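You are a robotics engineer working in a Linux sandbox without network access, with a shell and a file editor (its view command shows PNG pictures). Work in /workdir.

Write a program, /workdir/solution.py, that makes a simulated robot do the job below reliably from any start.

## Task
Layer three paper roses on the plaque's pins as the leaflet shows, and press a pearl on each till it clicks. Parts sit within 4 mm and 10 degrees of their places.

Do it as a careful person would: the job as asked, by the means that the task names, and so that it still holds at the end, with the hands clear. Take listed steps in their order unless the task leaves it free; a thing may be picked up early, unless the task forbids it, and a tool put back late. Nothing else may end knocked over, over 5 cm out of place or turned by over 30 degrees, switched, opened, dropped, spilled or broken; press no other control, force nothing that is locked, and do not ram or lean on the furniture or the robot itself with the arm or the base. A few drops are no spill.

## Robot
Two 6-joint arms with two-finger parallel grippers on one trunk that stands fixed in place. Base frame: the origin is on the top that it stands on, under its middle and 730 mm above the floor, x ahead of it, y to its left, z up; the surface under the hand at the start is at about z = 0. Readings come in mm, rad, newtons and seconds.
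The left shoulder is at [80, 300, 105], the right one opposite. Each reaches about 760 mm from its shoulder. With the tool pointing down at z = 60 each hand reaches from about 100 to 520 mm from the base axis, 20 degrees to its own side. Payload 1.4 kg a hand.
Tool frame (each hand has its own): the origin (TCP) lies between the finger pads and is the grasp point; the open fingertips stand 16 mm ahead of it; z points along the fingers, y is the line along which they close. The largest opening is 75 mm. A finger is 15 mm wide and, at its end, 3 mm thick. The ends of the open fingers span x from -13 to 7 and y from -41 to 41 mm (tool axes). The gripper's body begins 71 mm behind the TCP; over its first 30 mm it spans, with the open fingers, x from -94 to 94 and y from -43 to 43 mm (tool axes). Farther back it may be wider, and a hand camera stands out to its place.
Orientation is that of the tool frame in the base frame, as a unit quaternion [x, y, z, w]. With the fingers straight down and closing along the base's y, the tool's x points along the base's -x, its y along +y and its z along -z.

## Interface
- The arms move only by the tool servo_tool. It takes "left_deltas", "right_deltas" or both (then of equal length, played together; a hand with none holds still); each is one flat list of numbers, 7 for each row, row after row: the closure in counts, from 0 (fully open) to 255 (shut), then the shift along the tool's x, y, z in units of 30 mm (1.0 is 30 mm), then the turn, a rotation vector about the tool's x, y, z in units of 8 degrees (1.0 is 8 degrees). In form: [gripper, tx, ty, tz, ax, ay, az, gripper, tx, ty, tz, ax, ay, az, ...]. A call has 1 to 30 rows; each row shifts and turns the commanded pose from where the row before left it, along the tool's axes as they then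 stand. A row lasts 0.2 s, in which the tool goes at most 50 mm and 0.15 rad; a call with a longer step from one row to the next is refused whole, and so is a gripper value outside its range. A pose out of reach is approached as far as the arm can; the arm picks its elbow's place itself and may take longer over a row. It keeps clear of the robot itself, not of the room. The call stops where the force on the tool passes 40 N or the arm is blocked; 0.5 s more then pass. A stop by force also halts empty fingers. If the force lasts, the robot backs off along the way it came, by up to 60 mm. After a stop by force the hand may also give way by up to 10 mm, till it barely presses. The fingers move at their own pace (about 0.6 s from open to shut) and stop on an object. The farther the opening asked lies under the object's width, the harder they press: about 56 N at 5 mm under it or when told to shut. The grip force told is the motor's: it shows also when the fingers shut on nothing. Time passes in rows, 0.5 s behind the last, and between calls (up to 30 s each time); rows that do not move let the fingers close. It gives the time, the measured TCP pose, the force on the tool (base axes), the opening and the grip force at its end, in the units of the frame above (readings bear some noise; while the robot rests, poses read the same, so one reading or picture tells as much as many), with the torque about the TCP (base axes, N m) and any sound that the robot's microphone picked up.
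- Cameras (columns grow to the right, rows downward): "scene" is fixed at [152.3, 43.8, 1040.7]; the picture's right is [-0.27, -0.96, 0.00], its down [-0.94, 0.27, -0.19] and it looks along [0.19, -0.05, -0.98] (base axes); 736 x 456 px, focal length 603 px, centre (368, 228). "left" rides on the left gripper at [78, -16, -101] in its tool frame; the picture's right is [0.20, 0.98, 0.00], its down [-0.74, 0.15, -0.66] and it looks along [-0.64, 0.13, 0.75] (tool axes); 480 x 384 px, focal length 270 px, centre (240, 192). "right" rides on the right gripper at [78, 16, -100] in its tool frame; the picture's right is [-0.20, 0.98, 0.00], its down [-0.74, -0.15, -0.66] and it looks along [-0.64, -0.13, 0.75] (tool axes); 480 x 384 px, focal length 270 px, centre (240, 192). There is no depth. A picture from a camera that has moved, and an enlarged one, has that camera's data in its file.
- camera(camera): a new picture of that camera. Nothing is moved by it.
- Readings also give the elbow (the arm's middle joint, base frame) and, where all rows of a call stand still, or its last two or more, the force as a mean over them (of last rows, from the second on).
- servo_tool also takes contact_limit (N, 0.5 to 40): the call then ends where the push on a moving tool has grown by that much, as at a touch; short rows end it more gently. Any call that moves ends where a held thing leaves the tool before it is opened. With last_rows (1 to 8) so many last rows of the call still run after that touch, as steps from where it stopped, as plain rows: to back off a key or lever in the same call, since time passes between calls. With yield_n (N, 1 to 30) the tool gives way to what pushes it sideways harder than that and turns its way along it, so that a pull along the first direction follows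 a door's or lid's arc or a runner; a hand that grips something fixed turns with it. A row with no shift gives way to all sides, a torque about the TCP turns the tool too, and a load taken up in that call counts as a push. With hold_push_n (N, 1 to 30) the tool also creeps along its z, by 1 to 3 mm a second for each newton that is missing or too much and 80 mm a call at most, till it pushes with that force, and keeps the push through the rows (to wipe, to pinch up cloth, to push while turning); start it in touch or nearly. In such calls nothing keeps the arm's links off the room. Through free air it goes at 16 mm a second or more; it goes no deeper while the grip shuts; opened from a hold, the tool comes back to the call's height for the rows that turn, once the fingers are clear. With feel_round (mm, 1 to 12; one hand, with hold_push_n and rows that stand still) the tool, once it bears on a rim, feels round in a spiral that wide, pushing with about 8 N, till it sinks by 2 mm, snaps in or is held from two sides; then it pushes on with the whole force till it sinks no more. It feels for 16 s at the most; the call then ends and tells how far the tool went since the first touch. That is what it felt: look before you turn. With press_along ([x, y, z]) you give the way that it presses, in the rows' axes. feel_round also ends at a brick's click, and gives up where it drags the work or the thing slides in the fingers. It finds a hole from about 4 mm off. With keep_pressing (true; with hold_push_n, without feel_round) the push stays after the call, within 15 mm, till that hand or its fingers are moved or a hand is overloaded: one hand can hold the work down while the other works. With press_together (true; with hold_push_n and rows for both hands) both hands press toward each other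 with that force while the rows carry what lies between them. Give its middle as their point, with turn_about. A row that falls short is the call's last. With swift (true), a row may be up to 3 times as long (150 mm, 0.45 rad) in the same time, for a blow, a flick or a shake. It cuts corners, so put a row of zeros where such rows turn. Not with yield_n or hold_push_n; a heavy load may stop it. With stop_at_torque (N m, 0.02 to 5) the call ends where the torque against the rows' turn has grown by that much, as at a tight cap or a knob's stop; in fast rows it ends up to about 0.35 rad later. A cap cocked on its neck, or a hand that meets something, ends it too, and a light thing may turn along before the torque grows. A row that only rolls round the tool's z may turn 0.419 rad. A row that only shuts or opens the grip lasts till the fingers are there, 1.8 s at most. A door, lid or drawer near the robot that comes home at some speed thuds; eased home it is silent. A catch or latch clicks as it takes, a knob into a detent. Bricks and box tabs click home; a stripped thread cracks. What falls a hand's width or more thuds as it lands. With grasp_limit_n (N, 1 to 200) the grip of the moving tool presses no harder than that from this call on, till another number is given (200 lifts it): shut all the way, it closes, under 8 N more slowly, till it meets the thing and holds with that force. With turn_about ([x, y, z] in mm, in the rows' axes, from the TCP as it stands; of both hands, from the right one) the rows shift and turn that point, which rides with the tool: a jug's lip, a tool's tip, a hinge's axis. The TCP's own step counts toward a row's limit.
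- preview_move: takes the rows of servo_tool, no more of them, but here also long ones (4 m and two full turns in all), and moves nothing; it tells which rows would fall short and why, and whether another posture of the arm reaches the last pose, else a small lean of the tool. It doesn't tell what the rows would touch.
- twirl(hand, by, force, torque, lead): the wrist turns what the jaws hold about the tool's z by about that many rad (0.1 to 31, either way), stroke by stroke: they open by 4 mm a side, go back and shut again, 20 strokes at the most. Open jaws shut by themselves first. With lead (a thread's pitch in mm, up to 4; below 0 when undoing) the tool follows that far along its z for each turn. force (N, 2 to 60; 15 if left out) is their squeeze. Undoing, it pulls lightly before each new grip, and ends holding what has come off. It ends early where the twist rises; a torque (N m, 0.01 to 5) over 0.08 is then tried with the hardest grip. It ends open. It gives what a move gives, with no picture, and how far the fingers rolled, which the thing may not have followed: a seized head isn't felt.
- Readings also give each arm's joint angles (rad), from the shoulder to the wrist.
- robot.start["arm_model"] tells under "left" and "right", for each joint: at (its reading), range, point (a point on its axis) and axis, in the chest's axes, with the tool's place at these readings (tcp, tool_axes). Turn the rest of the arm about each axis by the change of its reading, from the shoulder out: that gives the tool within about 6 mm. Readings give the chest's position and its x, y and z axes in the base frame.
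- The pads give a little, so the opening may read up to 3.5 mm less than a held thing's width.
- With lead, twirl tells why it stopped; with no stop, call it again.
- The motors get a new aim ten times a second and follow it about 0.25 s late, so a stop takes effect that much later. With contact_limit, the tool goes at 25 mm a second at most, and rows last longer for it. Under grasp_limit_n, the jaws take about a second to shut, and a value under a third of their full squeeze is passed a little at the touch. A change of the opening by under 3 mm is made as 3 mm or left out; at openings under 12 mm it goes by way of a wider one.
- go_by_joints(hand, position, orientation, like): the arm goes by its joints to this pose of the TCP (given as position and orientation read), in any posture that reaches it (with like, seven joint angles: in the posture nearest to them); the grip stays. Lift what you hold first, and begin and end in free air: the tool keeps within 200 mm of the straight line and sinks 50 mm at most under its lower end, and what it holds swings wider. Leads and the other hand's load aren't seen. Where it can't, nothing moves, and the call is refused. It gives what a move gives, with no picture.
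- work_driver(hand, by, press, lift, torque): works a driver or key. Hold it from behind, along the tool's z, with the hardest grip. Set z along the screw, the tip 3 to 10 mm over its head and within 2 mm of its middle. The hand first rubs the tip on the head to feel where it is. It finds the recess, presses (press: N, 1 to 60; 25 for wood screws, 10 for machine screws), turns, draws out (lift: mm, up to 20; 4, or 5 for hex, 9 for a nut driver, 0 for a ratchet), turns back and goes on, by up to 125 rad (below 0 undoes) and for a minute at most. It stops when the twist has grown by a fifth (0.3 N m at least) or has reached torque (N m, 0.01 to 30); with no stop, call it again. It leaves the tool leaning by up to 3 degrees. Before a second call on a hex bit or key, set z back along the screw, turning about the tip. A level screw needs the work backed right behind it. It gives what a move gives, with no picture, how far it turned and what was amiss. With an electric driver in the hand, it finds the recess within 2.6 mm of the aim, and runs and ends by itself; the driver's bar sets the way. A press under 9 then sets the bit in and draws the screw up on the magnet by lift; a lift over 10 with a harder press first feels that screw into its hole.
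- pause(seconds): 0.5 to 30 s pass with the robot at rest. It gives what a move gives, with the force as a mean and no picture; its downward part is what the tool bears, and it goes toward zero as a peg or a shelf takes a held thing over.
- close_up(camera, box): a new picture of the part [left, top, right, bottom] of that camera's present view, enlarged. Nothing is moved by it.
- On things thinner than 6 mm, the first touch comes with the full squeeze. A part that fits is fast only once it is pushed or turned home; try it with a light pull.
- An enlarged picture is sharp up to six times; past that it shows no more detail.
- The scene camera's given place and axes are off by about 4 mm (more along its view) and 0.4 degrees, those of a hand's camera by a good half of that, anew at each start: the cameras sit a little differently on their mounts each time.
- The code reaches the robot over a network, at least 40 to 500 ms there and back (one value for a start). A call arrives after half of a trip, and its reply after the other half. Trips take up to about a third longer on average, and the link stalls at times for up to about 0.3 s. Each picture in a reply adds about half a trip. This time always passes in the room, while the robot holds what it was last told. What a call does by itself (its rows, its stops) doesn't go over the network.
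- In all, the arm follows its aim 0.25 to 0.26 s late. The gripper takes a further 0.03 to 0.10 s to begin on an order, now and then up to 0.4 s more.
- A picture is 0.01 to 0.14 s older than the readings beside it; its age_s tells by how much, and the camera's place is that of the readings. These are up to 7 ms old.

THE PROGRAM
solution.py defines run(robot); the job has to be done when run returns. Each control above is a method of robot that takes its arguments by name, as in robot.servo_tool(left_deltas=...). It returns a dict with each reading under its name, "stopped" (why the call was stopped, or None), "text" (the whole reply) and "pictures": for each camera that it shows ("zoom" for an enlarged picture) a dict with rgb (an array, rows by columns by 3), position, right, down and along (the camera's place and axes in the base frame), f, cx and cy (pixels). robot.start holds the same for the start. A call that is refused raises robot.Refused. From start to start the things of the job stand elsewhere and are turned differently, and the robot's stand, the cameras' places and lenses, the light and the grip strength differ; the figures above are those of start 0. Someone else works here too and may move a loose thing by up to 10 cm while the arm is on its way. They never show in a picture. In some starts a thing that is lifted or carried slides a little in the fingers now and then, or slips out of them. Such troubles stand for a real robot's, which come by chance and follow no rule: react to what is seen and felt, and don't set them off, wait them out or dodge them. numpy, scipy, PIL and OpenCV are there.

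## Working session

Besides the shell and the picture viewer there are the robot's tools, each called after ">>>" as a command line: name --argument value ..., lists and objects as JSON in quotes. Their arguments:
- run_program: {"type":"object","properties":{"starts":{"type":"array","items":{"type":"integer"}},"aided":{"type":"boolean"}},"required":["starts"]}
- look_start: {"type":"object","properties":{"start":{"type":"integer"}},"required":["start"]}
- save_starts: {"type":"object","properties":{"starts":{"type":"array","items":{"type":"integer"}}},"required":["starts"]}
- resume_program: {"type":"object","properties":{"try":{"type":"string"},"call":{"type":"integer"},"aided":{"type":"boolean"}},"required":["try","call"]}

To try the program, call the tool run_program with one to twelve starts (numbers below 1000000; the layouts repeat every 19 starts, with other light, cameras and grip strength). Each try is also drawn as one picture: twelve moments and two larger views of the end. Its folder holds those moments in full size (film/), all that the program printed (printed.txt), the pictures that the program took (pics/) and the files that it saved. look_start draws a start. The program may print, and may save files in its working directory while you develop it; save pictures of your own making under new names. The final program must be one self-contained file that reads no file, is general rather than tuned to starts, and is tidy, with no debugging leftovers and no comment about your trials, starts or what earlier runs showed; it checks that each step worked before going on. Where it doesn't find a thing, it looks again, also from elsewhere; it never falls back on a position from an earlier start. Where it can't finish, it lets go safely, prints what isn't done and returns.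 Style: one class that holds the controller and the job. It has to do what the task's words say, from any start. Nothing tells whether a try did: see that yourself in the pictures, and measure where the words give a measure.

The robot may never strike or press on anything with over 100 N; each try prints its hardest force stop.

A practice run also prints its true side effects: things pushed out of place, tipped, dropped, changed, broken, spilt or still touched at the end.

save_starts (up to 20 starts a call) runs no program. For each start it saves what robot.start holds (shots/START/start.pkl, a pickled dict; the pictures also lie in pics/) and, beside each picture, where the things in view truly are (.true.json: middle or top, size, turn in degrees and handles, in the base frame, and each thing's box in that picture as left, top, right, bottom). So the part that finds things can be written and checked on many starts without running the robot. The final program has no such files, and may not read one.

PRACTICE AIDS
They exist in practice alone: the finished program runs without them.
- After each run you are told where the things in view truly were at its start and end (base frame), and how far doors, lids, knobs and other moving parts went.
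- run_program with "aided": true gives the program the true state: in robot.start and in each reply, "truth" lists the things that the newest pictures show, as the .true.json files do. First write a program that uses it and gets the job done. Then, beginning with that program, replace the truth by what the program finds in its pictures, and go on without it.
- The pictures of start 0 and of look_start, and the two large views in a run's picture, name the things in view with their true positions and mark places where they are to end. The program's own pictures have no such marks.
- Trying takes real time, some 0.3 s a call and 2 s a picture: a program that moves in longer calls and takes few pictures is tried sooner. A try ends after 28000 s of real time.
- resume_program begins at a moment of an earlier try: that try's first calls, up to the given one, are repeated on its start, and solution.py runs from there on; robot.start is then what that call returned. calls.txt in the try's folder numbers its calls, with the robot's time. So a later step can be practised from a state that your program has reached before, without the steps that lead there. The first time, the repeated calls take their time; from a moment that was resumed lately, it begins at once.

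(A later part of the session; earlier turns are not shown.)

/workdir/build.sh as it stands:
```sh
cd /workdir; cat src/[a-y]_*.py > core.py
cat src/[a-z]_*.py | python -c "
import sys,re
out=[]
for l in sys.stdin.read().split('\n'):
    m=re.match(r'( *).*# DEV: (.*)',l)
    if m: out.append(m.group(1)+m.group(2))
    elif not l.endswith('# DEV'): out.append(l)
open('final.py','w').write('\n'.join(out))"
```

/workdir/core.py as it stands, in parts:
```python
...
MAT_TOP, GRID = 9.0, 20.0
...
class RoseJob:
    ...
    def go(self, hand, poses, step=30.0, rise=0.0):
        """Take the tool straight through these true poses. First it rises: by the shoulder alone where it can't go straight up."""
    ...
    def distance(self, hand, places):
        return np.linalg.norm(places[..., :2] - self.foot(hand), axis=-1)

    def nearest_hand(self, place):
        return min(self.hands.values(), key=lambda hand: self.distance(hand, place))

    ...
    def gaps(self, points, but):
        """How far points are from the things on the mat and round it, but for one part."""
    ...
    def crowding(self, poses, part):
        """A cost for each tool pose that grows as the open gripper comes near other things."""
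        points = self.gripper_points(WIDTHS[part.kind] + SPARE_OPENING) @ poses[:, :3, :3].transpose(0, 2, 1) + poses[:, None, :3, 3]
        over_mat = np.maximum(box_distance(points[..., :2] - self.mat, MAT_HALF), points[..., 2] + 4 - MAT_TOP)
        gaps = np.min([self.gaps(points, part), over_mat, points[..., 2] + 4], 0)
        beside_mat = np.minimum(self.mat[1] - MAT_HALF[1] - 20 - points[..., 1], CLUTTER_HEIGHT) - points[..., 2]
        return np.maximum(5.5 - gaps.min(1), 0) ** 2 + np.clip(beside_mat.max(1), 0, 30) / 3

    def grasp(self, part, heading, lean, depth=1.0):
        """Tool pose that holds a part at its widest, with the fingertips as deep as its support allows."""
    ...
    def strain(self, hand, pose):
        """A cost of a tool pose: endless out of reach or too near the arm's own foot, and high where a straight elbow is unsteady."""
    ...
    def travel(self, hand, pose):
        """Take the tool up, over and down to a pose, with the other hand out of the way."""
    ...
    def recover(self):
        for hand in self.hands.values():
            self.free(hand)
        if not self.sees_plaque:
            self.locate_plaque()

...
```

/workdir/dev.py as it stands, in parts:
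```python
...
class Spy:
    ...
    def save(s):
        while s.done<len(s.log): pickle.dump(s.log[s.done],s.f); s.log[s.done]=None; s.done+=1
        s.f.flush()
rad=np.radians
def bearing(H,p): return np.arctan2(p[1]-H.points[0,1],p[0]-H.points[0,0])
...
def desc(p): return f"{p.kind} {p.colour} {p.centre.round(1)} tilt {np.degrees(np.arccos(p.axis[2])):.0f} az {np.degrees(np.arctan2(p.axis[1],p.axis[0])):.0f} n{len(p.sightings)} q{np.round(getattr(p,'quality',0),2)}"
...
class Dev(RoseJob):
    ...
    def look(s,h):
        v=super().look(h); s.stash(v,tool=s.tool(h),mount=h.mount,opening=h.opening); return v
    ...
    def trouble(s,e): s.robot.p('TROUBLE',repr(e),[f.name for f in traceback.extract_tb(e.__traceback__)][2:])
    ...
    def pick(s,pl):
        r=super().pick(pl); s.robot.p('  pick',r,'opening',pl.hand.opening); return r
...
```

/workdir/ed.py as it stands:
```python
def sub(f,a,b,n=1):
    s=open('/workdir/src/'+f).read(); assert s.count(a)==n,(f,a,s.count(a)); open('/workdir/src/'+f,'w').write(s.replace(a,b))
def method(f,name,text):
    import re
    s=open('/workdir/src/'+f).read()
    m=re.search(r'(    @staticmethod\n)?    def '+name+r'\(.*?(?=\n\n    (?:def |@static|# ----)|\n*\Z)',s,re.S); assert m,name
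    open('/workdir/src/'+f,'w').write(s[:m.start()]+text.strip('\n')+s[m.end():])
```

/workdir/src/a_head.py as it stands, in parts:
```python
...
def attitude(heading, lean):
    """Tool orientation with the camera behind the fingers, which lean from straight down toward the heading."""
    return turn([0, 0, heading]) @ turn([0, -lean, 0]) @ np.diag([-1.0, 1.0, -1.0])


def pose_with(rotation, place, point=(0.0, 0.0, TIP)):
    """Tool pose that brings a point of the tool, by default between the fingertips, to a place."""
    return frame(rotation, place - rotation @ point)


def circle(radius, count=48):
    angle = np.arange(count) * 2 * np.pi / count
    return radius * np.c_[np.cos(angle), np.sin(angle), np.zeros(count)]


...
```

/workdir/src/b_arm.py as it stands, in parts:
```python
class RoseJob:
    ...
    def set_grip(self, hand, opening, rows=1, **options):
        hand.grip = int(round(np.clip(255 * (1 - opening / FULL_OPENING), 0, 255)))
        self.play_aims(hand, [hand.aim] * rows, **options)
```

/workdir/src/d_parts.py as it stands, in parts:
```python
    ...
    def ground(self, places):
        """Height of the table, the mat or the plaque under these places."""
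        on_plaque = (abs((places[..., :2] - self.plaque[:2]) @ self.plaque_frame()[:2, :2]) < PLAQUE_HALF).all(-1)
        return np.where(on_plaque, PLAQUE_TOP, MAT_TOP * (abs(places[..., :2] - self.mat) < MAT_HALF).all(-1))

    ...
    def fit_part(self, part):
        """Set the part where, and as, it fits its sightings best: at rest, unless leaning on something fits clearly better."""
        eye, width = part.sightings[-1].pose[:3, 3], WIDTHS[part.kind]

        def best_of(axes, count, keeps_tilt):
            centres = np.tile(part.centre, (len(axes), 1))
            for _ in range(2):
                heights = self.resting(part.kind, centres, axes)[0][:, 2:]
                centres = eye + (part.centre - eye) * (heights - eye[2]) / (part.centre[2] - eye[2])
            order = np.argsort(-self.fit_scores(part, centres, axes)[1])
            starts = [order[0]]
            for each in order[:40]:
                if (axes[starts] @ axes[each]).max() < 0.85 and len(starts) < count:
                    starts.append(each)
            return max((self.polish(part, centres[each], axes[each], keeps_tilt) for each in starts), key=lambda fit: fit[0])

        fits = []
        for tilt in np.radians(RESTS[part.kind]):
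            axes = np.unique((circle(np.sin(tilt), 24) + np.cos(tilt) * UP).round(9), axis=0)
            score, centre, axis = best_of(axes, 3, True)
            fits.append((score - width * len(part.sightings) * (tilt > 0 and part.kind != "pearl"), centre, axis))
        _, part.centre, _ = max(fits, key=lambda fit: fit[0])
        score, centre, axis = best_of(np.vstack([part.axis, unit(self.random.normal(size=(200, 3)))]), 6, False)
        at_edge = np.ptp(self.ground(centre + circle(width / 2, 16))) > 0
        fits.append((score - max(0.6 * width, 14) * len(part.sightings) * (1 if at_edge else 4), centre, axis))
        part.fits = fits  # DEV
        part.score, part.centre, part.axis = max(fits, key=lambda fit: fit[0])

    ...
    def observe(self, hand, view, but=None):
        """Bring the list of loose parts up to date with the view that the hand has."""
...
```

```bash
cd /workdir && python lm.py 018_start10 3 400 63 687 688; grep -n -A12 "plan pearl white \[ *57" runs/018_start10/out.txt | head -40
```

```text
182:[684   976] plan pearl white [ 572.2 -273.6    6.9] tilt 90 az 166 n1 q[0.98 0.77 0.   0.89] | right head -0 (bear 2 r 510) lean 36 end -36 crowd 5.7 0.3s
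183-[688   983]   inspect False pearl white [ 570.3 -272.6    9.7] tilt 124 az 177 n1 q[0.99 0.82 0.   0.92]
184-[688   983]   pick False opening 27.9
185:[688   983] plan pearl white [ 570.3 -272.6    9.7] tilt 124 az 177 n1 q[0.99 0.82 0.   0.92] | right head -0 (bear 2 r 508) lean 36 end 36 crowd 0.8 0.2s
186-[692   986]   inspect True pearl white [ 570.3 -272.6    9.7] tilt 124 az 177 n1 q[0.99 0.82 0.   0.91]
187-[695   994]   pick True opening 12.5
188-[695   994]   put_down
189-[703  1007]    found pearl white [ 342.1 -252.1   15.9] tilt 90 az -173 n1 q[0.98 0.79 0.   0.87]
190-[703  1007]   put at [ 336.64 -255.28   18.81]
191-[703  1007] plan pearl white [ 342.1 -252.1   15.9] tilt 90 az -173 n1 q[0.98 0.79 0.   0.87] | right head 10 (bear 7 r 282) lean 36 end -36 crowd 0.0 0.3s
192-[707  1013]   inspect True pearl white [ 342.1 -251.9   15.9] tilt 90 az -173 n1 q[0.99 0.79 0.   0.85]
193-[709  1020]   pick True opening 12.5
194-[709  1020]   put_down
195-[718  1034]    found pearl white [ 293.5 -253.8   16. ] tilt 0 az 0 n1 q[0.96 0.89 0.   0.9 ]
196-[718  1034]   put at [ 291.1  -255.39   17.57]
197-[718  1034] plan pearl white [ 293.5 -253.8   16. ] tilt 0 az 0 n1 q[0.96 0.89 0.   0.9 ] | right head 10 (bear 8 r 234) lean 0 end None crowd 0.0 0.2s
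```

View /workdir/tmp/a.png

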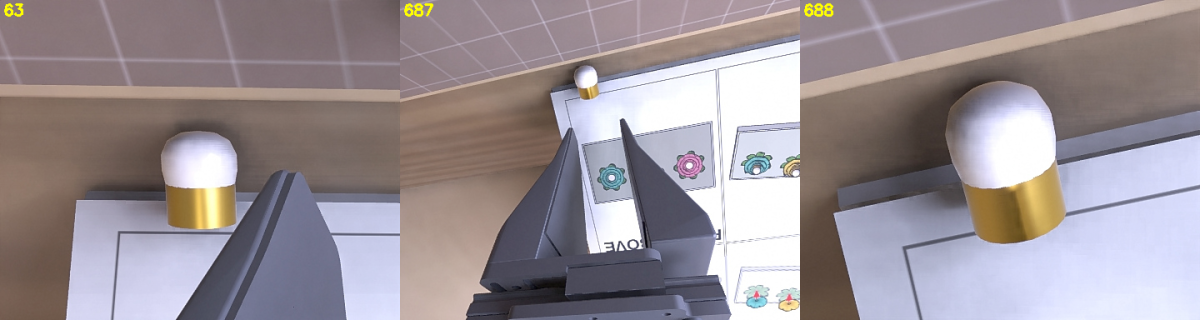

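```bash
cd /workdir && python - <<'EOF'
from ed import *
sub('d_parts.py','''        at_edge = np.ptp(self.ground(centre + circle(width / 2, 16))) > 0
        fits.append((score - max(0.6 * width, 14) * len(part.sightings) * (1 if at_edge else 4), centre, axis))''','''        on_mat = (self.ground(centre + circle(width / 2, 16)) == MAT_TOP).all()
        fits.append((score - max(0.6 * width, 14) * len(part.sightings) * (4 if on_mat else 1), centre, axis))''')
EOF
sh build.sh
cat > devsol.py <<'EOF'
import sys,os; sys.path.insert(0,'/workdir')
from dev import *
class Flipper(Dev):
    def add(J,kind,index):
        if (kind,index)==('leaf',0): flips(J.robot,J)
        if kind=='pearl': raise KeyboardInterrupt('enough')
        return super().add(kind,index)
def flips(S,J):
    for n,kind in enumerate(('small','medium','large','leaf')*2):
      try:
        J.recover(); S.tag=('flip',kind)
        c=[p for p in J.parts if p.kind==kind and p.axis[2]==1 and not hasattr(p,'done')]
        p=min(c,key=lambda p:J.distance(J.nearest_hand(p.centre),p.centre)); H=J.nearest_hand(p.centre)
        opts=[(J.crowding(J.grasp(p,h,rad(-36))[None],p)[0]+J.strain(H,J.grasp(p,h,rad(-36))),h) for h in rad(np.arange(0,360,10))]
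        pl=Record(part=p,hand=H,pose=J.grasp(p,min(opts)[1],rad(-36)),lean=rad(-36),end=0,index=1)
        if min(opts)[0]>10 or not J.pick(pl): continue
        spots=np.mgrid[-40:81:20,-300:301:20].reshape(2,-1).T+J.mat; spots=spots[(J.distance(H,spots)>340)&(J.distance(H,spots)<440)]
        sp=spots[J.gaps(np.c_[spots,9+0*spots[:,0]],None).argmax()]; b=J.bearing(H,sp)
        J.travel(H,pose_with(attitude(b,0),np.r_[sp,150]))
        J.go(H,[pose_with(attitude(b,rad(l)),np.r_[sp,z]) for l,z in((45,160),(85,165),(100,165))])
        H.load=None; J.set_grip(H,75,4)
        J.go(H,[pose_with(attitude(b,rad(l)),np.r_[sp,z]) for l,z in((85,170),(45,160),(0,120))])
        n0=set(map(id,J.parts)); J.observe(H,J.look(H)); new=[q for q in J.parts if id(q) not in n0]
        S.p('DROPPED',kind,'at',sp,[desc(q) for q in new])
        for q in new[:1]: q.done=1
      except (RuntimeError,S.Refused,ValueError) as e: J.trouble(e)
def run(robot):
    S=Spy(robot); S.budget=1500; n=int(os.getcwd().split('start')[-1])
    J=(Flipper if 900<=n<1000 else Dev)(S)
    try: J.run()
    except BaseException as e: S.p('END',traceback.format_exc())
    S.p('done',J.heights,'cpu',time.process_time()); S.save()
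EOF
cp devsol.py solution.py; df -h /workdir | tail -1; du -sh runs
```

```text
/dev/vda        252G  5.7G   76G   8% /
3.1G	runs
```

>>> run_program --starts '[6,12,13,14,15,16,17,18,901,903]'

```text
start 6: the program ran to its end; ended at 1569 s after 773 calls; force stops 0; side effects: none; picture: runs/019_start6/film.png
truly, at the start (base frame, mm): green leaf layer middle [180.0, -213.0, 16.0], turned 51.0 degrees; green leaf layer middle [408.0, -89.0, 16.0], turned -46.0 degrees; large pink petal layer middle [338.0, -258.0, 16.0], turned -139.0 degrees; large yellow petal layer middle [266.0, 470.0, 16.0], turned 14.0 degrees; large teal petal layer middle [414.0, 120.0, 16.0], turned 113.0 degrees; medium pink petal layer middle [256.0, 315.0, 16.0], turned 133.0 degrees; medium yellow petal layer middle [420.0, -177.0, 16.0], turned 67.0 degrees; medium teal petal layer middle [354.0, 380.0, 16.0], turned -128.0 degrees; small pink petal layer middle [423.0, 184.0, 16.0], turned -111.0 degrees; small yellow petal layer middle [330.0, 227.0, 16.0], turned 4.0 degrees; small teal petal layer middle [289.0, -131.0, 16.0], turned 167.0 degrees; pearl cap middle [414.0, -5.0, 16.0], turned 140.0 degrees; pearl cap middle [331.0, -61.0, 16.0], turned 139.0 degrees; pearl cap middle [426.0, 277.0, 16.0], turned 73.0 degrees; wooden heart middle [399.0, -360.0, 9.0], turned -75.0 degrees; teal t-shirt middle [238.0, -400.0, 33.0], its own corners (two of the hem, then the upper outer ends) [[159.0, -347.0, 2.0], [334.0, -327.0, 5.0], [305.0, -395.0, 1.0], [216.0, -403.0, 1.0]], the middle of its top edge [302.0, -417.0, 2.0], 18% lying open
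truly, at the end (base frame, mm): green leaf layer middle [242.0, 173.0, 30.0], turned 16.0 degrees; green leaf layer middle [242.0, 29.0, 30.0], turned 120.0 degrees; green leaf layer middle [254.0, 101.0, 32.0], turned -1.0 degrees; large pink petal layer middle [242.0, 173.0, 36.0], turned -34.0 degrees; large yellow petal layer middle [229.0, 116.0, 45.0], turned -120.0 degrees; medium pink petal layer middle [242.0, 173.0, 41.0], turned 68.0 degrees; medium yellow petal layer middle [420.0, -177.0, 16.0], turned 68.0 degrees; medium teal petal layer middle [354.0, 380.0, 16.0], turned -128.0 degrees; small pink petal layer middle [242.0, 173.0, 47.0], turned -71.0 degrees; small yellow petal layer middle [330.0, 227.0, 16.0], turned 4.0 degrees; small teal petal layer middle [289.0, -131.0, 16.0], turned 167.0 degrees; pearl cap middle [415.0, -3.0, 16.0], turned 58.0 degrees; pearl cap middle [332.0, -59.0, 16.0], turned 57.0 degrees; pearl cap middle [242.0, 173.0, 55.0], turned -31.0 degrees; teal t-shirt middle [238.0, -400.0, 33.0], its own corners (two of the hem, then the upper outer ends) [[159.0, -347.0, 2.0], [334.0, -327.0, 5.0], [305.0, -395.0, 1.0], [216.0, -403.0, 1.0]], the middle of its top edge [302.0, -417.0, 2.0], 18% lying open; wooden heart middle [399.0, -360.0, 9.0], turned -75.0 degrees
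truly, parts that move: window handle turns from 0 (shut) to 90 (open) degrees: 0 at the start, 0 to 0 on the way, 0 at the end
Giving up the large petal layer of the yellow rose: it is nowhere to be seen.
Giving up the large petal layer of the teal rose: it is nowhere to be seen.
The pink rose is done.
Not done on the yellow rose: large petal layer, medium petal layer, small petal layer, pearl.
Not done on the teal rose: large petal layer, medium petal layer, small petal layer, pearl.

start 12: the program ran to its end; ended at 1480 s after 942 calls; force stops 0; side effects: none; picture: runs/019_start12/film.png
truly, at the start (base frame, mm): green leaf layer middle [417.0, 291.0, 11.0], turned -153.0 degrees; green leaf layer middle [208.0, -82.0, 11.0], turned -100.0 degrees; green leaf layer middle [458.0, -249.0, 16.0], turned -84.0 degrees; large pink petal layer middle [413.0, -366.0, 16.0], turned 83.0 degrees; large yellow petal layer middle [308.0, 58.0, 16.0], turned -98.0 degrees; large teal petal layer middle [451.0, 17.0, 16.0], turned 76.0 degrees; medium pink petal layer middle [510.0, -122.0, 16.0], turned 16.0 degrees; medium yellow petal layer middle [474.0, -344.0, 16.0], turned 92.0 degrees; medium teal petal layer middle [531.0, 152.0, 16.0], turned 159.0 degrees; small pink petal layer middle [537.0, 1.0, 16.0], turned -124.0 degrees; small yellow petal layer middle [376.0, 76.0, 16.0], turned -150.0 degrees; small teal petal layer middle [509.0, -187.0, 16.0], turned -66.0 degrees; pearl cap middle [420.0, 76.0, 16.0], turned 178.0 degrees; pearl cap middle [529.0, -285.0, 16.0], turned 111.0 degrees; pearl cap middle [436.0, -142.0, 16.0], turned -162.0 degrees; brown project board middle [380.0, -100.0, 5.0], turned -90.0 degrees
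truly, at the end (base frame, mm): green leaf layer middle [341.0, -172.0, 30.0], turned -140.0 degrees; green leaf layer middle [353.0, -100.0, 30.0], turned -77.0 degrees; green leaf layer middle [341.0, -28.0, 30.0], turned -53.0 degrees; large pink petal layer middle [341.0, -28.0, 36.0], turned 137.0 degrees; large yellow petal layer middle [353.0, -100.0, 36.0], turned -126.0 degrees; large teal petal layer middle [341.0, -172.0, 36.0], turned 48.0 degrees; medium pink petal layer middle [341.0, -28.0, 41.0], turned 56.0 degrees; medium yellow petal layer middle [353.0, -100.0, 41.0], turned 134.0 degrees; medium teal petal layer middle [341.0, -172.0, 41.0], turned 84.0 degrees; small pink petal layer middle [341.0, -28.0, 47.0], turned -174.0 degrees; small yellow petal layer middle [353.0, -100.0, 47.0], turned 169.0 degrees; small teal petal layer middle [341.0, -172.0, 47.0], turned 33.0 degrees; pearl cap middle [342.0, -172.0, 55.0], turned -142.0 degrees; pearl cap middle [354.0, -100.0, 55.0], turned -36.0 degrees; pearl cap middle [342.0, -28.0, 55.0], turned -63.0 degrees; teal t-shirt middle [338.0, -600.0, 33.0], its own corners (two of the hem, then the upper outer ends) [[259.0, -547.0, 2.0], [434.0, -527.0, 5.0], [405.0, -595.0, 1.0], [316.0, -603.0, 1.0]], the middle of its top edge [402.0, -617.0, 2.0], 18% lying open
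The pink rose is done.
The yellow rose is done.
The teal rose is done.

start 13: the program ran to its end; ended at 380 s after 271 calls; force stops 0; side effects: none; picture: runs/019_start13/film.png
truly, at the start (base frame, mm): green leaf layer middle [465.0, 201.0, 16.0], turned -3.0 degrees; green leaf layer middle [309.0, -355.0, 16.0], turned -117.0 degrees; green leaf layer middle [471.0, -307.0, 16.0], turned -29.0 degrees; large pink petal layer middle [140.0, -208.0, 7.0], turned -169.0 degrees; large yellow petal layer middle [185.0, 162.0, 7.0], turned -160.0 degrees; large teal petal layer middle [480.0, 88.0, 16.0], turned 65.0 degrees; medium pink petal layer middle [387.0, 118.0, 16.0], turned -129.0 degrees; medium yellow petal layer middle [513.0, -407.0, 16.0], turned 30.0 degrees; medium teal petal layer middle [340.0, 274.0, 16.0], turned 140.0 degrees; small pink petal layer middle [508.0, -144.0, 16.0], turned -156.0 degrees; small yellow petal layer middle [459.0, -164.0, 16.0], turned 3.0 degrees; small teal petal layer middle [342.0, -258.0, 16.0], turned 1.0 degrees; pearl cap middle [427.0, -48.0, 16.0], turned -176.0 degrees; pearl cap middle [465.0, -212.0, 16.0], turned -101.0 degrees; pearl cap middle [549.0, -314.0, 7.0], turned -135.0 degrees; brown project board middle [380.0, -100.0, 5.0], turned -90.0 degrees
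truly, at the end (base frame, mm): green leaf layer middle [342.0, -172.0, 30.0], turned -75.0 degrees; green leaf layer middle [342.0, -29.0, 30.0], turned -61.0 degrees; green leaf layer middle [354.0, -100.0, 30.0], turned 5.0 degrees; large pink petal layer middle [140.0, -208.0, 7.0], turned -169.0 degrees; large yellow petal layer middle [185.0, 162.0, 7.0], turned -160.0 degrees; large teal petal layer middle [480.0, 88.0, 16.0], turned 65.0 degrees; medium pink petal layer middle [387.0, 118.0, 16.0], turned -129.0 degrees; medium yellow petal layer middle [513.0, -407.0, 16.0], turned 30.0 degrees; medium teal petal layer middle [340.0, 274.0, 16.0], turned 140.0 degrees; small pink petal layer middle [508.0, -144.0, 16.0], turned -156.0 degrees; small yellow petal layer middle [459.0, -164.0, 16.0], turned 3.0 degrees; small teal petal layer middle [342.0, -258.0, 16.0], turned 1.0 degrees; pearl cap middle [427.0, -48.0, 16.0], turned -173.0 degrees; pearl cap middle [465.0, -213.0, 16.0], turned -97.0 degrees; pearl cap middle [549.0, -314.0, 7.0], turned -135.0 degrees; wall plaque middle [330.0, -100.0, 31.0], turned -90.0 degrees
Giving up the large petal layer of the pink rose: the arm can't get there.
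Giving up the large petal layer of the yellow rose: the arm can't get there.
Giving up the large petal layer of the teal rose: the arm can't get there.
The left hand lets go where it is: the arm can't get there.
Not done on the pink rose: large petal layer, medium petal layer, small petal layer, pearl.
Not done on the yellow rose: large petal layer, medium petal layer, small petal layer, pearl.
Not done on the teal rose: large petal layer, medium petal layer, small petal layer, pearl.

start 14: the program ran to its end; ended at 1189 s after 824 calls; force stops 0; side effects: none; picture: runs/019_start14/film.png
truly, at the start (base frame, mm): green leaf layer middle [475.0, 285.0, 16.0], turned 126.0 degrees; green leaf layer middle [267.0, -322.0, 16.0], turned 94.0 degrees; green leaf layer middle [455.0, -190.0, 16.0], turned 164.0 degrees; large pink petal layer middle [343.0, -278.0, 16.0], turned 102.0 degrees; large yellow petal layer middle [184.0, 257.0, 7.0], turned 113.0 degrees; large teal petal layer middle [477.0, 174.0, 16.0], turned 2.0 degrees; medium pink petal layer middle [347.0, 172.0, 16.0], turned 71.0 degrees; medium yellow petal layer middle [269.0, -215.0, 16.0], turned -74.0 degrees; medium teal petal layer middle [256.0, 269.0, 16.0], turned -113.0 degrees; small pink petal layer middle [502.0, -4.0, 16.0], turned 31.0 degrees; small yellow petal layer middle [526.0, -99.0, 16.0], turned 123.0 degrees; small teal petal layer middle [377.0, -220.0, 16.0], turned -142.0 degrees; pearl cap middle [551.0, 180.0, 7.0], turned -16.0 degrees; pearl cap middle [501.0, 123.0, 16.0], turned 88.0 degrees; pearl cap middle [519.0, -197.0, 16.0], turned 135.0 degrees; wooden heart middle [499.0, -460.0, 9.0], turned -75.0 degrees
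truly, at the end (base frame, mm): green leaf layer middle [341.0, 72.0, 30.0], turned 86.0 degrees; green leaf layer middle [341.0, -72.0, 30.0], turned 140.0 degrees; green leaf layer middle [353.0, 0.0, 30.0], turned -162.0 degrees; large pink petal layer middle [341.0, 72.0, 36.0], turned 153.0 degrees; large yellow petal layer middle [354.0, 1.0, 36.0], turned 106.0 degrees; large teal petal layer middle [341.0, -72.0, 36.0], turned -32.0 degrees; medium pink petal layer middle [341.0, 73.0, 41.0], turned 60.0 degrees; medium yellow petal layer middle [353.0, 0.0, 41.0], turned -52.0 degrees; medium teal petal layer middle [256.0, 269.0, 16.0], turned -113.0 degrees; small pink petal layer middle [341.0, 73.0, 47.0], turned 29.0 degrees; small yellow petal layer middle [353.0, 0.0, 47.0], turned 143.0 degrees; small teal petal layer middle [377.0, -220.0, 16.0], turned -142.0 degrees; pearl cap middle [354.0, 0.0, 55.0], turned -110.0 degrees; pearl cap middle [342.0, 72.0, 55.0], turned -18.0 degrees; pearl cap middle [521.0, -194.0, 16.0], turned 51.0 degrees; teal t-shirt middle [338.0, -500.0, 33.0], its own corners (two of the hem, then the upper outer ends) [[259.0, -447.0, 2.0], [434.0, -427.0, 5.0], [405.0, -495.0, 1.0], [316.0, -503.0, 1.0]], the middle of its top edge [402.0, -517.0, 2.0], 18% lying open
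Giving up the large petal layer of the teal rose: it is nowhere to be seen.
The pink rose is done.
The yellow rose is done.
Not done on the teal rose: large petal layer, medium petal layer, small petal layer, pearl.

start 15: the program ran to its end; ended at 1280 s after 826 calls; force stops 0; side effects: none; picture: runs/019_start15/film.png
truly, at the start (base frame, mm): green leaf layer middle [225.0, 223.0, 16.0], turned 21.0 degrees; green leaf layer middle [503.0, -294.0, 16.0], turned -26.0 degrees; green leaf layer middle [455.0, -190.0, 16.0], turned 164.0 degrees; large pink petal layer middle [285.0, -240.0, 16.0], turned 125.0 degrees; large yellow petal layer middle [536.0, 259.0, 16.0], turned -141.0 degrees; large teal petal layer middle [439.0, -106.0, 16.0], turned 129.0 degrees; medium pink petal layer middle [452.0, 84.0, 16.0], turned -172.0 degrees; medium yellow petal layer middle [265.0, -332.0, 16.0], turned -111.0 degrees; medium teal petal layer middle [280.0, 317.0, 16.0], turned 17.0 degrees; small pink petal layer middle [377.0, -227.0, 16.0], turned -122.0 degrees; small yellow petal layer middle [496.0, 2.0, 16.0], turned 149.0 degrees; small teal petal layer middle [370.0, -158.0, 16.0], turned -138.0 degrees; pearl cap middle [531.0, -128.0, 16.0], turned -94.0 degrees; pearl cap middle [535.0, -13.0, 16.0], turned -74.0 degrees; pearl cap middle [537.0, 202.0, 16.0], turned -68.0 degrees; wooden heart middle [499.0, -460.0, 9.0], turned -75.0 degrees
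truly, at the end (base frame, mm): green leaf layer middle [342.0, 72.0, 30.0], turned 3.0 degrees; green leaf layer middle [341.0, -72.0, 30.0], turned 35.0 degrees; green leaf layer middle [354.0, 0.0, 30.0], turned -168.0 degrees; large pink petal layer middle [342.0, 72.0, 36.0], turned 171.0 degrees; large yellow petal layer middle [354.0, 0.0, 36.0], turned -176.0 degrees; large teal petal layer middle [342.0, -72.0, 36.0], turned 142.0 degrees; medium pink petal layer middle [341.0, 73.0, 41.0], turned 178.0 degrees; medium yellow petal layer middle [353.0, 0.0, 41.0], turned -65.0 degrees; medium teal petal layer middle [342.0, -72.0, 41.0], turned 71.0 degrees; small pink petal layer middle [341.0, 72.0, 47.0], turned 174.0 degrees; small yellow petal layer middle [353.0, 0.0, 47.0], turned 139.0 degrees; small teal petal layer middle [341.0, -72.0, 47.0], turned -127.0 degrees; pearl cap middle [354.0, 0.0, 56.0], turned 20.0 degrees; pearl cap middle [342.0, -72.0, 55.0], turned 155.0 degrees; pearl cap middle [342.0, 72.0, 55.0], turned -26.0 degrees; teal t-shirt middle [338.0, -500.0, 33.0], its own corners (two of the hem, then the upper outer ends) [[259.0, -447.0, 2.0], [434.0, -427.0, 5.0], [405.0, -495.0, 1.0], [316.0, -503.0, 1.0]], the middle of its top edge [402.0, -517.0, 2.0], 18% lying open
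The pink rose is done.
The yellow rose is done.
The teal rose is done.

start 16: the program ran to its end; ended at 1730 s after 1170 calls; force stops 0; side effects: none; picture: runs/019_start16/film.png
truly, at the start (base frame, mm): green leaf layer middle [250.0, 364.0, 16.0], turned -56.0 degrees; green leaf layer middle [331.0, -331.0, 16.0], turned -57.0 degrees; green leaf layer middle [460.0, -127.0, 16.0], turned -8.0 degrees; large pink petal layer middle [495.0, -285.0, 16.0], turned -42.0 degrees; large yellow petal layer middle [449.0, 349.0, 16.0], turned 148.0 degrees; large teal petal layer middle [477.0, 209.0, 16.0], turned 96.0 degrees; medium pink petal layer middle [514.0, 91.0, 16.0], turned -146.0 degrees; medium yellow petal layer middle [158.0, -62.0, 7.0], turned 124.0 degrees; medium teal petal layer middle [315.0, 261.0, 16.0], turned 139.0 degrees; small pink petal layer middle [525.0, -22.0, 16.0], turned 166.0 degrees; small yellow petal layer middle [463.0, 144.0, 16.0], turned 8.0 degrees; small teal petal layer middle [342.0, -173.0, 16.0], turned 56.0 degrees; pearl cap middle [398.0, 198.0, 16.0], turned 6.0 degrees; pearl cap middle [522.0, -76.0, 16.0], turned 142.0 degrees; pearl cap middle [469.0, -223.0, 16.0], turned -145.0 degrees; wooden heart middle [499.0, -460.0, 9.0], turned -75.0 degrees
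truly, at the end (base frame, mm): green leaf layer middle [342.0, 72.0, 30.0], turned -84.0 degrees; green leaf layer middle [353.0, 0.0, 30.0], turned -1.0 degrees; green leaf layer middle [342.0, -72.0, 30.0], turned 12.0 degrees; large pink petal layer middle [341.0, 72.0, 36.0], turned 12.0 degrees; large yellow petal layer middle [353.0, 0.0, 36.0], turned 94.0 degrees; large teal petal layer middle [341.0, -72.0, 36.0], turned 51.0 degrees; medium pink petal layer middle [341.0, 72.0, 41.0], turned -162.0 degrees; medium yellow petal layer middle [354.0, -1.0, 41.0], turned 100.0 degrees; medium teal petal layer middle [341.0, -72.0, 41.0], turned 116.0 degrees; small pink petal layer middle [342.0, 72.0, 47.0], turned -159.0 degrees; small yellow petal layer middle [353.0, 0.0, 47.0], turned -35.0 degrees; small teal petal layer middle [341.0, -72.0, 47.0], turned 74.0 degrees; pearl cap middle [342.0, 72.0, 55.0], turned -92.0 degrees; pearl cap middle [354.0, 0.0, 55.0], turned -9.0 degrees; pearl cap middle [342.0, -72.0, 55.0], turned 104.0 degrees; teal t-shirt middle [338.0, -500.0, 33.0], its own corners (two of the hem, then the upper outer ends) [[259.0, -447.0, 2.0], [434.0, -427.0, 5.0], [405.0, -495.0, 1.0], [316.0, -503.0, 1.0]], the middle of its top edge [402.0, -517.0, 2.0], 18% lying open
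The pink rose is done.
The yellow rose is done.
The teal rose is done.

start 17: the program ran to its end; ended at 1499 s after 983 calls; force stops 0; side effects: none; picture: runs/019_start17/film.png
truly, at the start (base frame, mm): green leaf layer middle [297.0, 240.0, 16.0], turned 175.0 degrees; green leaf layer middle [346.0, -318.0, 16.0], turned -167.0 degrees; green leaf layer middle [455.0, -240.0, 16.0], turned 164.0 degrees; large pink petal layer middle [462.0, -352.0, 16.0], turned 9.0 degrees; large yellow petal layer middle [373.0, 293.0, 16.0], turned -164.0 degrees; large teal petal layer middle [461.0, 122.0, 16.0], turned 131.0 degrees; medium pink petal layer middle [528.0, -14.0, 16.0], turned -94.0 degrees; medium yellow petal layer middle [210.0, -131.0, 11.0], turned -29.0 degrees; medium teal petal layer middle [202.0, 88.0, 7.0], turned 32.0 degrees; small pink petal layer middle [455.0, -88.0, 16.0], turned 164.0 degrees; small yellow petal layer middle [537.0, 61.0, 16.0], turned -167.0 degrees; small teal petal layer middle [360.0, -235.0, 16.0], turned -136.0 degrees; pearl cap middle [451.0, -45.0, 16.0], turned -40.0 degrees; pearl cap middle [553.0, -194.0, 7.0], turned 13.0 degrees; pearl cap middle [523.0, -68.0, 16.0], turned -65.0 degrees; wooden heart middle [499.0, -510.0, 9.0], turned -75.0 degrees
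truly, at the end (base frame, mm): green leaf layer middle [342.0, 22.0, 30.0], turned 141.0 degrees; green leaf layer middle [353.0, -51.0, 30.0], turned -127.0 degrees; green leaf layer middle [341.0, -122.0, 30.0], turned -173.0 degrees; large pink petal layer middle [342.0, 21.0, 36.0], turned 62.0 degrees; large yellow petal layer middle [354.0, -50.0, 36.0], turned 144.0 degrees; large teal petal layer middle [341.0, -121.0, 36.0], turned 88.0 degrees; medium pink petal layer middle [342.0, 22.0, 41.0], turned -62.0 degrees; medium yellow petal layer middle [353.0, -50.0, 41.0], turned 12.0 degrees; medium teal petal layer middle [342.0, -121.0, 41.0], turned 55.0 degrees; small pink petal layer middle [341.0, 22.0, 47.0], turned -126.0 degrees; small yellow petal layer middle [353.0, -50.0, 47.0], turned -129.0 degrees; small teal petal layer middle [341.0, -121.0, 47.0], turned -115.0 degrees; pearl cap middle [342.0, 22.0, 55.0], turned -25.0 degrees; pearl cap middle [354.0, -50.0, 55.0], turned -113.0 degrees; pearl cap middle [342.0, -122.0, 55.0], turned 166.0 degrees; teal t-shirt middle [338.0, -550.0, 33.0], its own corners (two of the hem, then the upper outer ends) [[259.0, -497.0, 2.0], [434.0, -477.0, 5.0], [405.0, -545.0, 1.0], [316.0, -553.0, 1.0]], the middle of its top edge [402.0, -567.0, 2.0], 18% lying open
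The pink rose is done.
The yellow rose is done.
The teal rose is done.

start 18: the program ran to its end; ended at 1743 s after 1045 calls; force stops 0; side effects: none; picture: runs/019_start18/film.png
truly, at the start (base frame, mm): green leaf layer middle [441.0, 389.0, 12.0], turned -169.0 degrees; green leaf layer middle [201.0, -94.0, 8.0], turned -69.0 degrees; green leaf layer middle [476.0, -133.0, 16.0], turned 80.0 degrees; large pink petal layer middle [446.0, -262.0, 16.0], turned 86.0 degrees; large yellow petal layer middle [212.0, 330.0, 12.0], turned -108.0 degrees; large teal petal layer middle [496.0, 223.0, 16.0], turned -36.0 degrees; medium pink petal layer middle [374.0, 228.0, 16.0], turned 109.0 degrees; medium yellow petal layer middle [210.0, 70.0, 9.0], turned 69.0 degrees; medium teal petal layer middle [234.0, 159.0, 16.0], turned 43.0 degrees; small pink petal layer middle [526.0, 159.0, 16.0], turned -178.0 degrees; small yellow petal layer middle [482.0, 119.0, 16.0], turned -49.0 degrees; pearl cap middle [503.0, 12.0, 16.0], turned 104.0 degrees; pearl cap middle [425.0, 145.0, 16.0], turned 78.0 degrees; pearl cap middle [555.0, -20.0, 9.0], turned -5.0 degrees; wooden heart middle [499.0, -460.0, 9.0], turned -75.0 degrees; teal t-shirt middle [338.0, -500.0, 33.0], its own corners (two of the hem, then the upper outer ends) [[259.0, -447.0, 2.0], [434.0, -427.0, 5.0], [405.0, -495.0, 1.0], [316.0, -503.0, 1.0]], the middle of its top edge [402.0, -517.0, 2.0], 18% lying open
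truly, at the end (base frame, mm): green leaf layer middle [342.0, 72.0, 30.0], turned 66.0 degrees; green leaf layer middle [353.0, -1.0, 30.0], turned -12.0 degrees; green leaf layer middle [342.0, -72.0, 30.0], turned 96.0 degrees; large pink petal layer middle [341.0, 72.0, 36.0], turned 130.0 degrees; large yellow petal layer middle [354.0, 0.0, 36.0], turned -73.0 degrees; large teal petal layer middle [342.0, -71.0, 36.0], turned -83.0 degrees; medium pink petal layer middle [342.0, 72.0, 41.0], turned 81.0 degrees; medium yellow petal layer middle [354.0, 0.0, 41.0], turned 22.0 degrees; medium teal petal layer middle [342.0, -72.0, 41.0], turned 120.0 degrees; small pink petal layer middle [342.0, 72.0, 47.0], turned -116.0 degrees; small yellow petal layer middle [354.0, 0.0, 47.0], turned 18.0 degrees; small teal petal layer middle [342.0, -72.0, 47.0], turned -60.0 degrees; pearl cap middle [342.0, -72.0, 55.0], turned 13.0 degrees; pearl cap middle [342.0, 72.0, 55.0], turned 23.0 degrees; pearl cap middle [354.0, 0.0, 55.0], turned 33.0 degrees; teal t-shirt middle [338.0, -500.0, 33.0], its own corners (two of the hem, then the upper outer ends) [[259.0, -447.0, 2.0], [434.0, -427.0, 5.0], [405.0, -495.0, 1.0], [316.0, -503.0, 1.0]], the middle of its top edge [402.0, -517.0, 2.0], 18% lying open
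The pink rose is done.
The yellow rose is done.
The teal rose is done.

start 901: the program ran to its end; ended at 2035 s after 1084 calls; force stops 0; side effects: none; picture: runs/019_start901/film.png
truly, at the start (base frame, mm): green leaf layer middle [282.0, -221.0, 16.0], turned 89.0 degrees; green leaf layer middle [455.0, -90.0, 16.0], turned 164.0 degrees; large pink petal layer middle [495.0, -229.0, 16.0], turned 82.0 degrees; large yellow petal layer middle [257.0, 281.0, 16.0], turned 124.0 degrees; large teal petal layer middle [420.0, 329.0, 16.0], turned 7.0 degrees; medium pink petal layer middle [525.0, 320.0, 16.0], turned -61.0 degrees; medium yellow petal layer middle [347.0, -258.0, 16.0], turned -169.0 degrees; medium teal petal layer middle [326.0, 490.0, 9.0], turned -104.0 degrees; small pink petal layer middle [526.0, -116.0, 16.0], turned -141.0 degrees; small yellow petal layer middle [420.0, 168.0, 16.0], turned 80.0 degrees; small teal petal layer middle [470.0, 106.0, 16.0], turned 103.0 degrees; pearl cap middle [459.0, 225.0, 16.0], turned -40.0 degrees; pearl cap middle [526.0, 247.0, 16.0], turned -29.0 degrees; pearl cap middle [431.0, 25.0, 16.0], turned 92.0 degrees; teal t-shirt middle [338.0, -400.0, 33.0], its own corners (two of the hem, then the upper outer ends) [[259.0, -347.0, 2.0], [434.0, -327.0, 5.0], [405.0, -395.0, 1.0], [316.0, -403.0, 1.0]], the middle of its top edge [402.0, -417.0, 2.0], 18% lying open; wooden heart middle [499.0, -360.0, 9.0], turned -75.0 degrees
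truly, at the end (base frame, mm): green leaf layer middle [339.0, 173.0, 30.0], turned 27.0 degrees; green leaf layer middle [341.0, 29.0, 30.0], turned 127.0 degrees; green leaf layer middle [353.0, 100.0, 30.0], turned -173.0 degrees; large pink petal layer middle [340.0, 172.0, 36.0], turned 157.0 degrees; large yellow petal layer middle [352.0, 101.0, 36.0], turned -176.0 degrees; large teal petal layer middle [341.0, 28.0, 36.0], turned 129.0 degrees; medium pink petal layer middle [340.0, 172.0, 41.0], turned -89.0 degrees; medium yellow petal layer middle [352.0, 100.0, 41.0], turned -36.0 degrees; medium teal petal layer middle [341.0, 28.0, 41.0], turned 122.0 degrees; small pink petal layer middle [339.0, 173.0, 47.0], turned -77.0 degrees; small yellow petal layer middle [352.0, 100.0, 47.0], turned 91.0 degrees; small teal petal layer middle [341.0, 28.0, 47.0], turned 156.0 degrees; pearl cap middle [457.0, 222.0, 16.0], turned -124.0 degrees; pearl cap middle [428.0, 25.0, 16.0], turned 175.0 degrees; wall plaque middle [328.0, 100.0, 31.0], turned -90.0 degrees; brown project board middle [380.0, 100.0, 5.0], turned -90.0 degrees

start 903: the program ran to its end; ended at 1354 s after 884 calls; force stops 0; side effects: none; picture: runs/019_start903/film.png
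truly, at the start (base frame, mm): green leaf layer middle [414.0, 242.0, 16.0], turned 48.0 degrees; green leaf layer middle [373.0, -440.0, 16.0], turned 33.0 degrees; green leaf layer middle [393.0, -268.0, 16.0], turned -58.0 degrees; large pink petal layer middle [470.0, -374.0, 16.0], turned 141.0 degrees; large yellow petal layer middle [185.0, 193.0, 7.0], turned 39.0 degrees; large teal petal layer middle [530.0, 80.0, 16.0], turned -177.0 degrees; medium pink petal layer middle [447.0, 74.0, 16.0], turned -13.0 degrees; medium yellow petal layer middle [232.0, -257.0, 16.0], turned -56.0 degrees; medium teal petal layer middle [531.0, 144.0, 16.0], turned -21.0 degrees; small pink petal layer middle [427.0, -103.0, 16.0], turned -68.0 degrees; small yellow petal layer middle [477.0, -58.0, 16.0], turned 162.0 degrees; small teal petal layer middle [505.0, -217.0, 16.0], turned 64.0 degrees; pearl cap middle [559.0, -283.0, 9.0], turned -28.0 degrees; pearl cap middle [530.0, -179.0, 16.0], turned 137.0 degrees; pearl cap middle [488.0, 129.0, 16.0], turned 1.0 degrees; brown project board middle [380.0, -100.0, 5.0], turned -90.0 degrees
truly, at the end (base frame, mm): green leaf layer middle [341.0, -165.0, 30.0], turned -23.0 degrees; green leaf layer middle [353.0, -93.0, 30.0], turned 89.0 degrees; green leaf layer middle [342.0, -22.0, 30.0], turned -13.0 degrees; large pink petal layer middle [341.0, -22.0, 36.0], turned 174.0 degrees; large yellow petal layer middle [354.0, -93.0, 36.0], turned -41.0 degrees; large teal petal layer middle [342.0, -165.0, 36.0], turned 122.0 degrees; medium pink petal layer middle [341.0, -21.0, 41.0], turned -126.0 degrees; medium yellow petal layer middle [354.0, -93.0, 41.0], turned 14.0 degrees; medium teal petal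 layer middle [342.0, -165.0, 41.0], turned -83.0 degrees; small pink petal layer middle [341.0, -22.0, 47.0], turned -18.0 degrees; small yellow petal layer middle [353.0, -93.0, 47.0], turned -90.0 degrees; small teal petal layer middle [341.0, -165.0, 47.0], turned 54.0 degrees; pearl cap middle [559.0, -283.0, 9.0], turned -28.0 degrees; pearl cap middle [528.0, -181.0, 16.0], turned -140.0 degrees; pearl cap middle [488.0, 126.0, 16.0], turned -83.0 degrees; wall plaque middle [330.0, -93.0, 31.0], turned -90.0 degrees
```

```bash
cd /workdir; awk '/===== leaf 0/{f=1} f' runs/019_start6/out.txt | cut -c1-230 | head -90
```

```text
[ 75   156] ===== leaf 0
[ 75   156] plan leaf green [167.2 476.   16.7] tilt 4 az 67 n1 q[0.99 0.95 0.04 0.  ] | left head 60 (bear 59 r 196) lean 0 end 0 crowd 0.0 0.3s
[ 80   169]   inspect True leaf green [167.3 475.5  17.1] tilt 6 az 100 n2 q[1.   0.94 0.01 0.  ]
[ 84   181]   pick True opening 57.3
[ 84   181]   put_down
[ 95   203]    found leaf green [347.1  68.1  16. ] tilt 0 az 0 n1 q[0.99 0.93 0.   0.  ]
[ 95   203]   put at [345.14  69.22  17.14]
[ 95   203] plan leaf green [347.1  68.1  16. ] tilt 0 az 0 n1 q[0.99 0.93 0.   0.  ] | left head -40 (bear -40 r 368) lean 0 end None crowd 0.0 0.2s
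[ 99   208]   inspect True leaf green [348.3  69.9  16. ] tilt 0 az -0 n2 q[0.99 0.93 0.   0.  ]
[105   223]   pick True opening 57.3
[107   223]   hold [ 3.4   0.16 20.29] tilt [-0.08  0.68] clarity 3.14
[110   230]   check [-0.03 -0.08] base-pin [-1.17 -1.66  7.51] axis [0.77 0.25] open 57.3
[119   242]   lined 7 calls [ 1.66 -1.05  4.91] plaque [219.96 110.29   0.02]
[122   249]   sunk 3 calls -1.02
[124   249]   check [-0.12  0.4 ] base-pin [-0.48  0.58 -8.06] axis [ 3.44 -2.39] open 57.3
[129   256]   seated True (-0.75, np.float64(3.0220770251826417))
[129   256] ===== leaf 1
[129   256] plan leaf green [399.8 -82.9  16. ] tilt 0 az 0 n1 q[0.99 0.95 0.   0.  ] | right head 20 (bear 30 r 414) lean 12 end None crowd 0.0 0.3s
[134   270]   inspect True leaf green [399.8 -79.7  16. ] tilt 0 az -0 n2 q[1.   0.92 0.03 0.  ]
[140   286]   pick True opening 57.6
[142   286]   hold [ 5.08  0.73 20.85] tilt [-11.67   0.59] clarity 2.86
[144   292]    plaque True [-0.02  1.36 -0.06] (24, 116, 135)
[145   292]   check [ 0.33 -0.26] base-pin [ 1.36 -1.68  2.91] axis [-0.55  0.97] open 57.6
[147   296]    plaque True [ 0.01 -1.17 -0.05] (24, 117, 136)
[149   299]   lined 3 calls [0.46 0.39 5.54] plaque [219.89 110.55  -0.09]
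[155   310]   sunk 6 calls 0.23
[157   310]   check [ 0.57 -0.16] base-pin [ 0.18 -0.34 -8.43] axis [0.16 2.11] open 57.6
[162   319]   seated True (-0.75, np.float64(2.8776588361755135))
[162   319] ===== leaf 2
[162   319] plan leaf green [ 171.5 -207.3   16. ] tilt 0 az -0 n1 q[0.99 0.96 0.09 0.  ] | right head -10 (bear 32 r 154) lean 0 end None crowd 0.0 0.2s
[166   327]   inspect True leaf green [ 171.7 -204.    16. ] tilt 0 az 0 n2 q[1.   0.92 0.   0.  ]
[170   340]   pick True opening 57.0
[172   340]   hold [ 1.65  1.81 20.01] tilt [ 0.53 -0.24] clarity 3.21
[175   347]   check [-0.06 -0.29] base-pin [ 2.41 -1.62 11.74] axis [-0.96 -0.79] open 57.0
[182   358]   lined 5 calls [0.6  0.65 6.27] plaque [219.9  110.7    0.01]
[189   371]   sunk 7 calls -1.23
[191   371]   check [-0.07 -0.02] base-pin [-0.34 -0.63 -8.04] axis [1.06 1.23] open 57.0
[196   379]   seated True (-2.0, np.float64(2.558640618276085))
[196   379] ===== large 0
[196   379] plan large pink [ 328.8 -248.4   16. ] tilt 0 az -0 n1 q[0.99 0.98 0.01 0.  ] | right head 10 (bear 8 r 290) lean 0 end 0 crowd 0.0 1.7s
[200   389]   inspect True large pink [ 328.6 -248.1   16. ] tilt 0 az -0 n2 q[0.99 0.98 0.   0.  ]
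[205   403]   pick True opening 45.3
[205   403]   put_down
[217   424]    found large pink [142.6 -59.5  16. ] tilt 0 az 0 n1 q[1.   0.98 0.   0.  ]
[217   424]   put at [143.48 -57.2   17.63]
[217   424] plan large pink [142.6 -59.5  16. ] tilt 0 az 0 n1 q[1.   0.98 0.   0.  ] | left head -80 (bear -78 r 374) lean 0 end None crowd 0.0 0.3s
[223   443]   inspect True large pink [142.6 -59.6  16. ] tilt 0 az 0 n2 q[0.99 0.98 0.01 0.  ]
[226   454]   pick True opening 46.5
[228   454]   hold [-3.27 -0.59 19.42] tilt [0.21 0.3 ] clarity 2.7
[231   461]   check [ 0.1  -0.19] base-pin [-0.96  0.57  9.3 ] axis [0.33 0.55] open 46.5
[235   467]   lined 3 calls [ 1.39 -0.99  4.45] plaque [219.88 110.35   0.  ]
[239   475]   sunk 4 calls -2.22
[241   475]   check [-3.07  1.84] base-pin [-5.8   4.47 -9.06] axis [ 5.07 -2.81] open 46.2
[244   479]   check [1.01 2.29] base-pin [0.99 0.09 9.83] axis [-0.12  0.69] open 46.2
[244   479] TROUBLE RuntimeError('it has slid in the fingers') ['thread']
[245   482]   put_down
[254   498]    found large pink [353.3  60.5  16. ] tilt 0 az 0 n1 q[1.   0.98 0.01 0.  ]
[254   498]   put at [345.34  69.31  17.01]
[257   504]   seated False (-6.25, np.float64(2.859932415489937))
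[257   504] plan large pink [353.3  60.5  16. ] tilt 0 az 0 n1 q[1.   0.98 0.01 0.  ] | left head -40 (bear -41 r 378) lean 0 end None crowd 0.0 0.2s
[261   512]   inspect True large pink [353.4  60.4  16. ] tilt 0 az 0 n2 q[0.99 0.98 0.   0.  ]
[267   528]   pick True opening 46.2
[269   528]   hold [-2.51 -0.26 17.82] tilt [ 0.67 -0.88] clarity 2.99
[272   534]   check [ 0.13 -0.11] base-pin [0.44 0.27 7.38] axis [-0.82 -0.29] open 46.2
[281   546]   lined 9 calls [ 1.06 -0.88  3.87] plaque [219.9  110.3    0.01]
[284   552]   sunk 3 calls -2.57
[286   552]   check [0.01 0.28] base-pin [-0.2   0.22 -9.41] axis [ 2.42 -2.32] open 46.2
[291   560]   seated True (-0.25, np.float64(3.507859346221618))
[291   560] ===== large 1
[291   560] plan large yellow [256.3 479.8  16. ] tilt 0 az 0 n1 q[1.   0.98 0.11 0.  ] | left head 40 (bear 42 r 256) lean 0 end None crowd 0.0 0.2s
[295   569]   inspect True large yellow [256.1 479.8  16. ] tilt 0 az 0 n2 q[0.99 0.97 0.03 0.  ]
[299   581]   pick True opening 45.6
[301   581]   hold [-1.79 -1.04 19.79] tilt [ 0.84 -0.23] clarity 2.56
[305   591]   check [ 0.25 -0.17] base-pin [-2.43  0.03  8.51] axis [-0.21  0.27] open 45.6
[315   605]   lined 9 calls [ 1.4  -1.36  5.49] plaque [219.83 110.03   0.06]
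[320   615]    !! servo_tool stopped in row 4 (left hand): the held thing left the tool; the commanded pose is now the measured one ['stopped in row 4 (left hand): the held thing left the tool; the commanded pose is now the measur
[320   615] TROUBLE RuntimeError('stopped in row 4 (left hand): the held thing left the tool; the commanded pose is now the measured one') ['thread', 'sink', 'sink', 'follow', 'play_aims']
[326   625]    plaque True [0.75 0.66 0.1 ] (37, 134, 135)
[327   625]   seated False (-3.5, np.float64(2.7438534479303702))
[331   630]    found large yellow [214.9 131.4  46.3] tilt 108 az -46 n1 q[0.47 0.96 0.07 0.  ]
[331   630] plan large yellow [214.9 131.4  46.3] tilt 108 az -46 n1 q[0.47 0.96 0.07 0.  ] | left head -60 (bear -50 r 229) lean -28 end 60 crowd 7.5 0.3s
[335   637]   inspect False large yellow [223.2 124.2  40.4] tilt 59 az 140 n2 q[0.45 0.92 0.07 0.  ]
[335   637]   pick False opening 60.0
[335   637] plan large yellow [223.2 124.2  40.4] tilt 59 az 140 n2 q[0.45 0.92 0.07 0.  ] | left head -50 (bear -50 r 240) lean 24 end -32 crowd 2.1 0.2s
[340   645]    found medium yellow [218.5 127.7  30. ] tilt 0 az 0 n1 q[0.44 0.99 0.23 0.  ]
[340   645]   inspect False large yellow [222.3 123.7  30. ] tilt 0 az 0 n1 q[0.36 0.97 0.04 0.  ]
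[340   645]   pick False opening 60.0
[443   886]    unnamed ['pearl'] white [16. 40.  7.]
[464   932] ===== large 2
[464   932] plan large teal [404.4 130.1  16. ] tilt 0 az 180 n1 q[1.   0.98 0.09 0.  ] | left head -70 (bear -28 r 381) lean 0 end None crowd 0.0 0.2s
```

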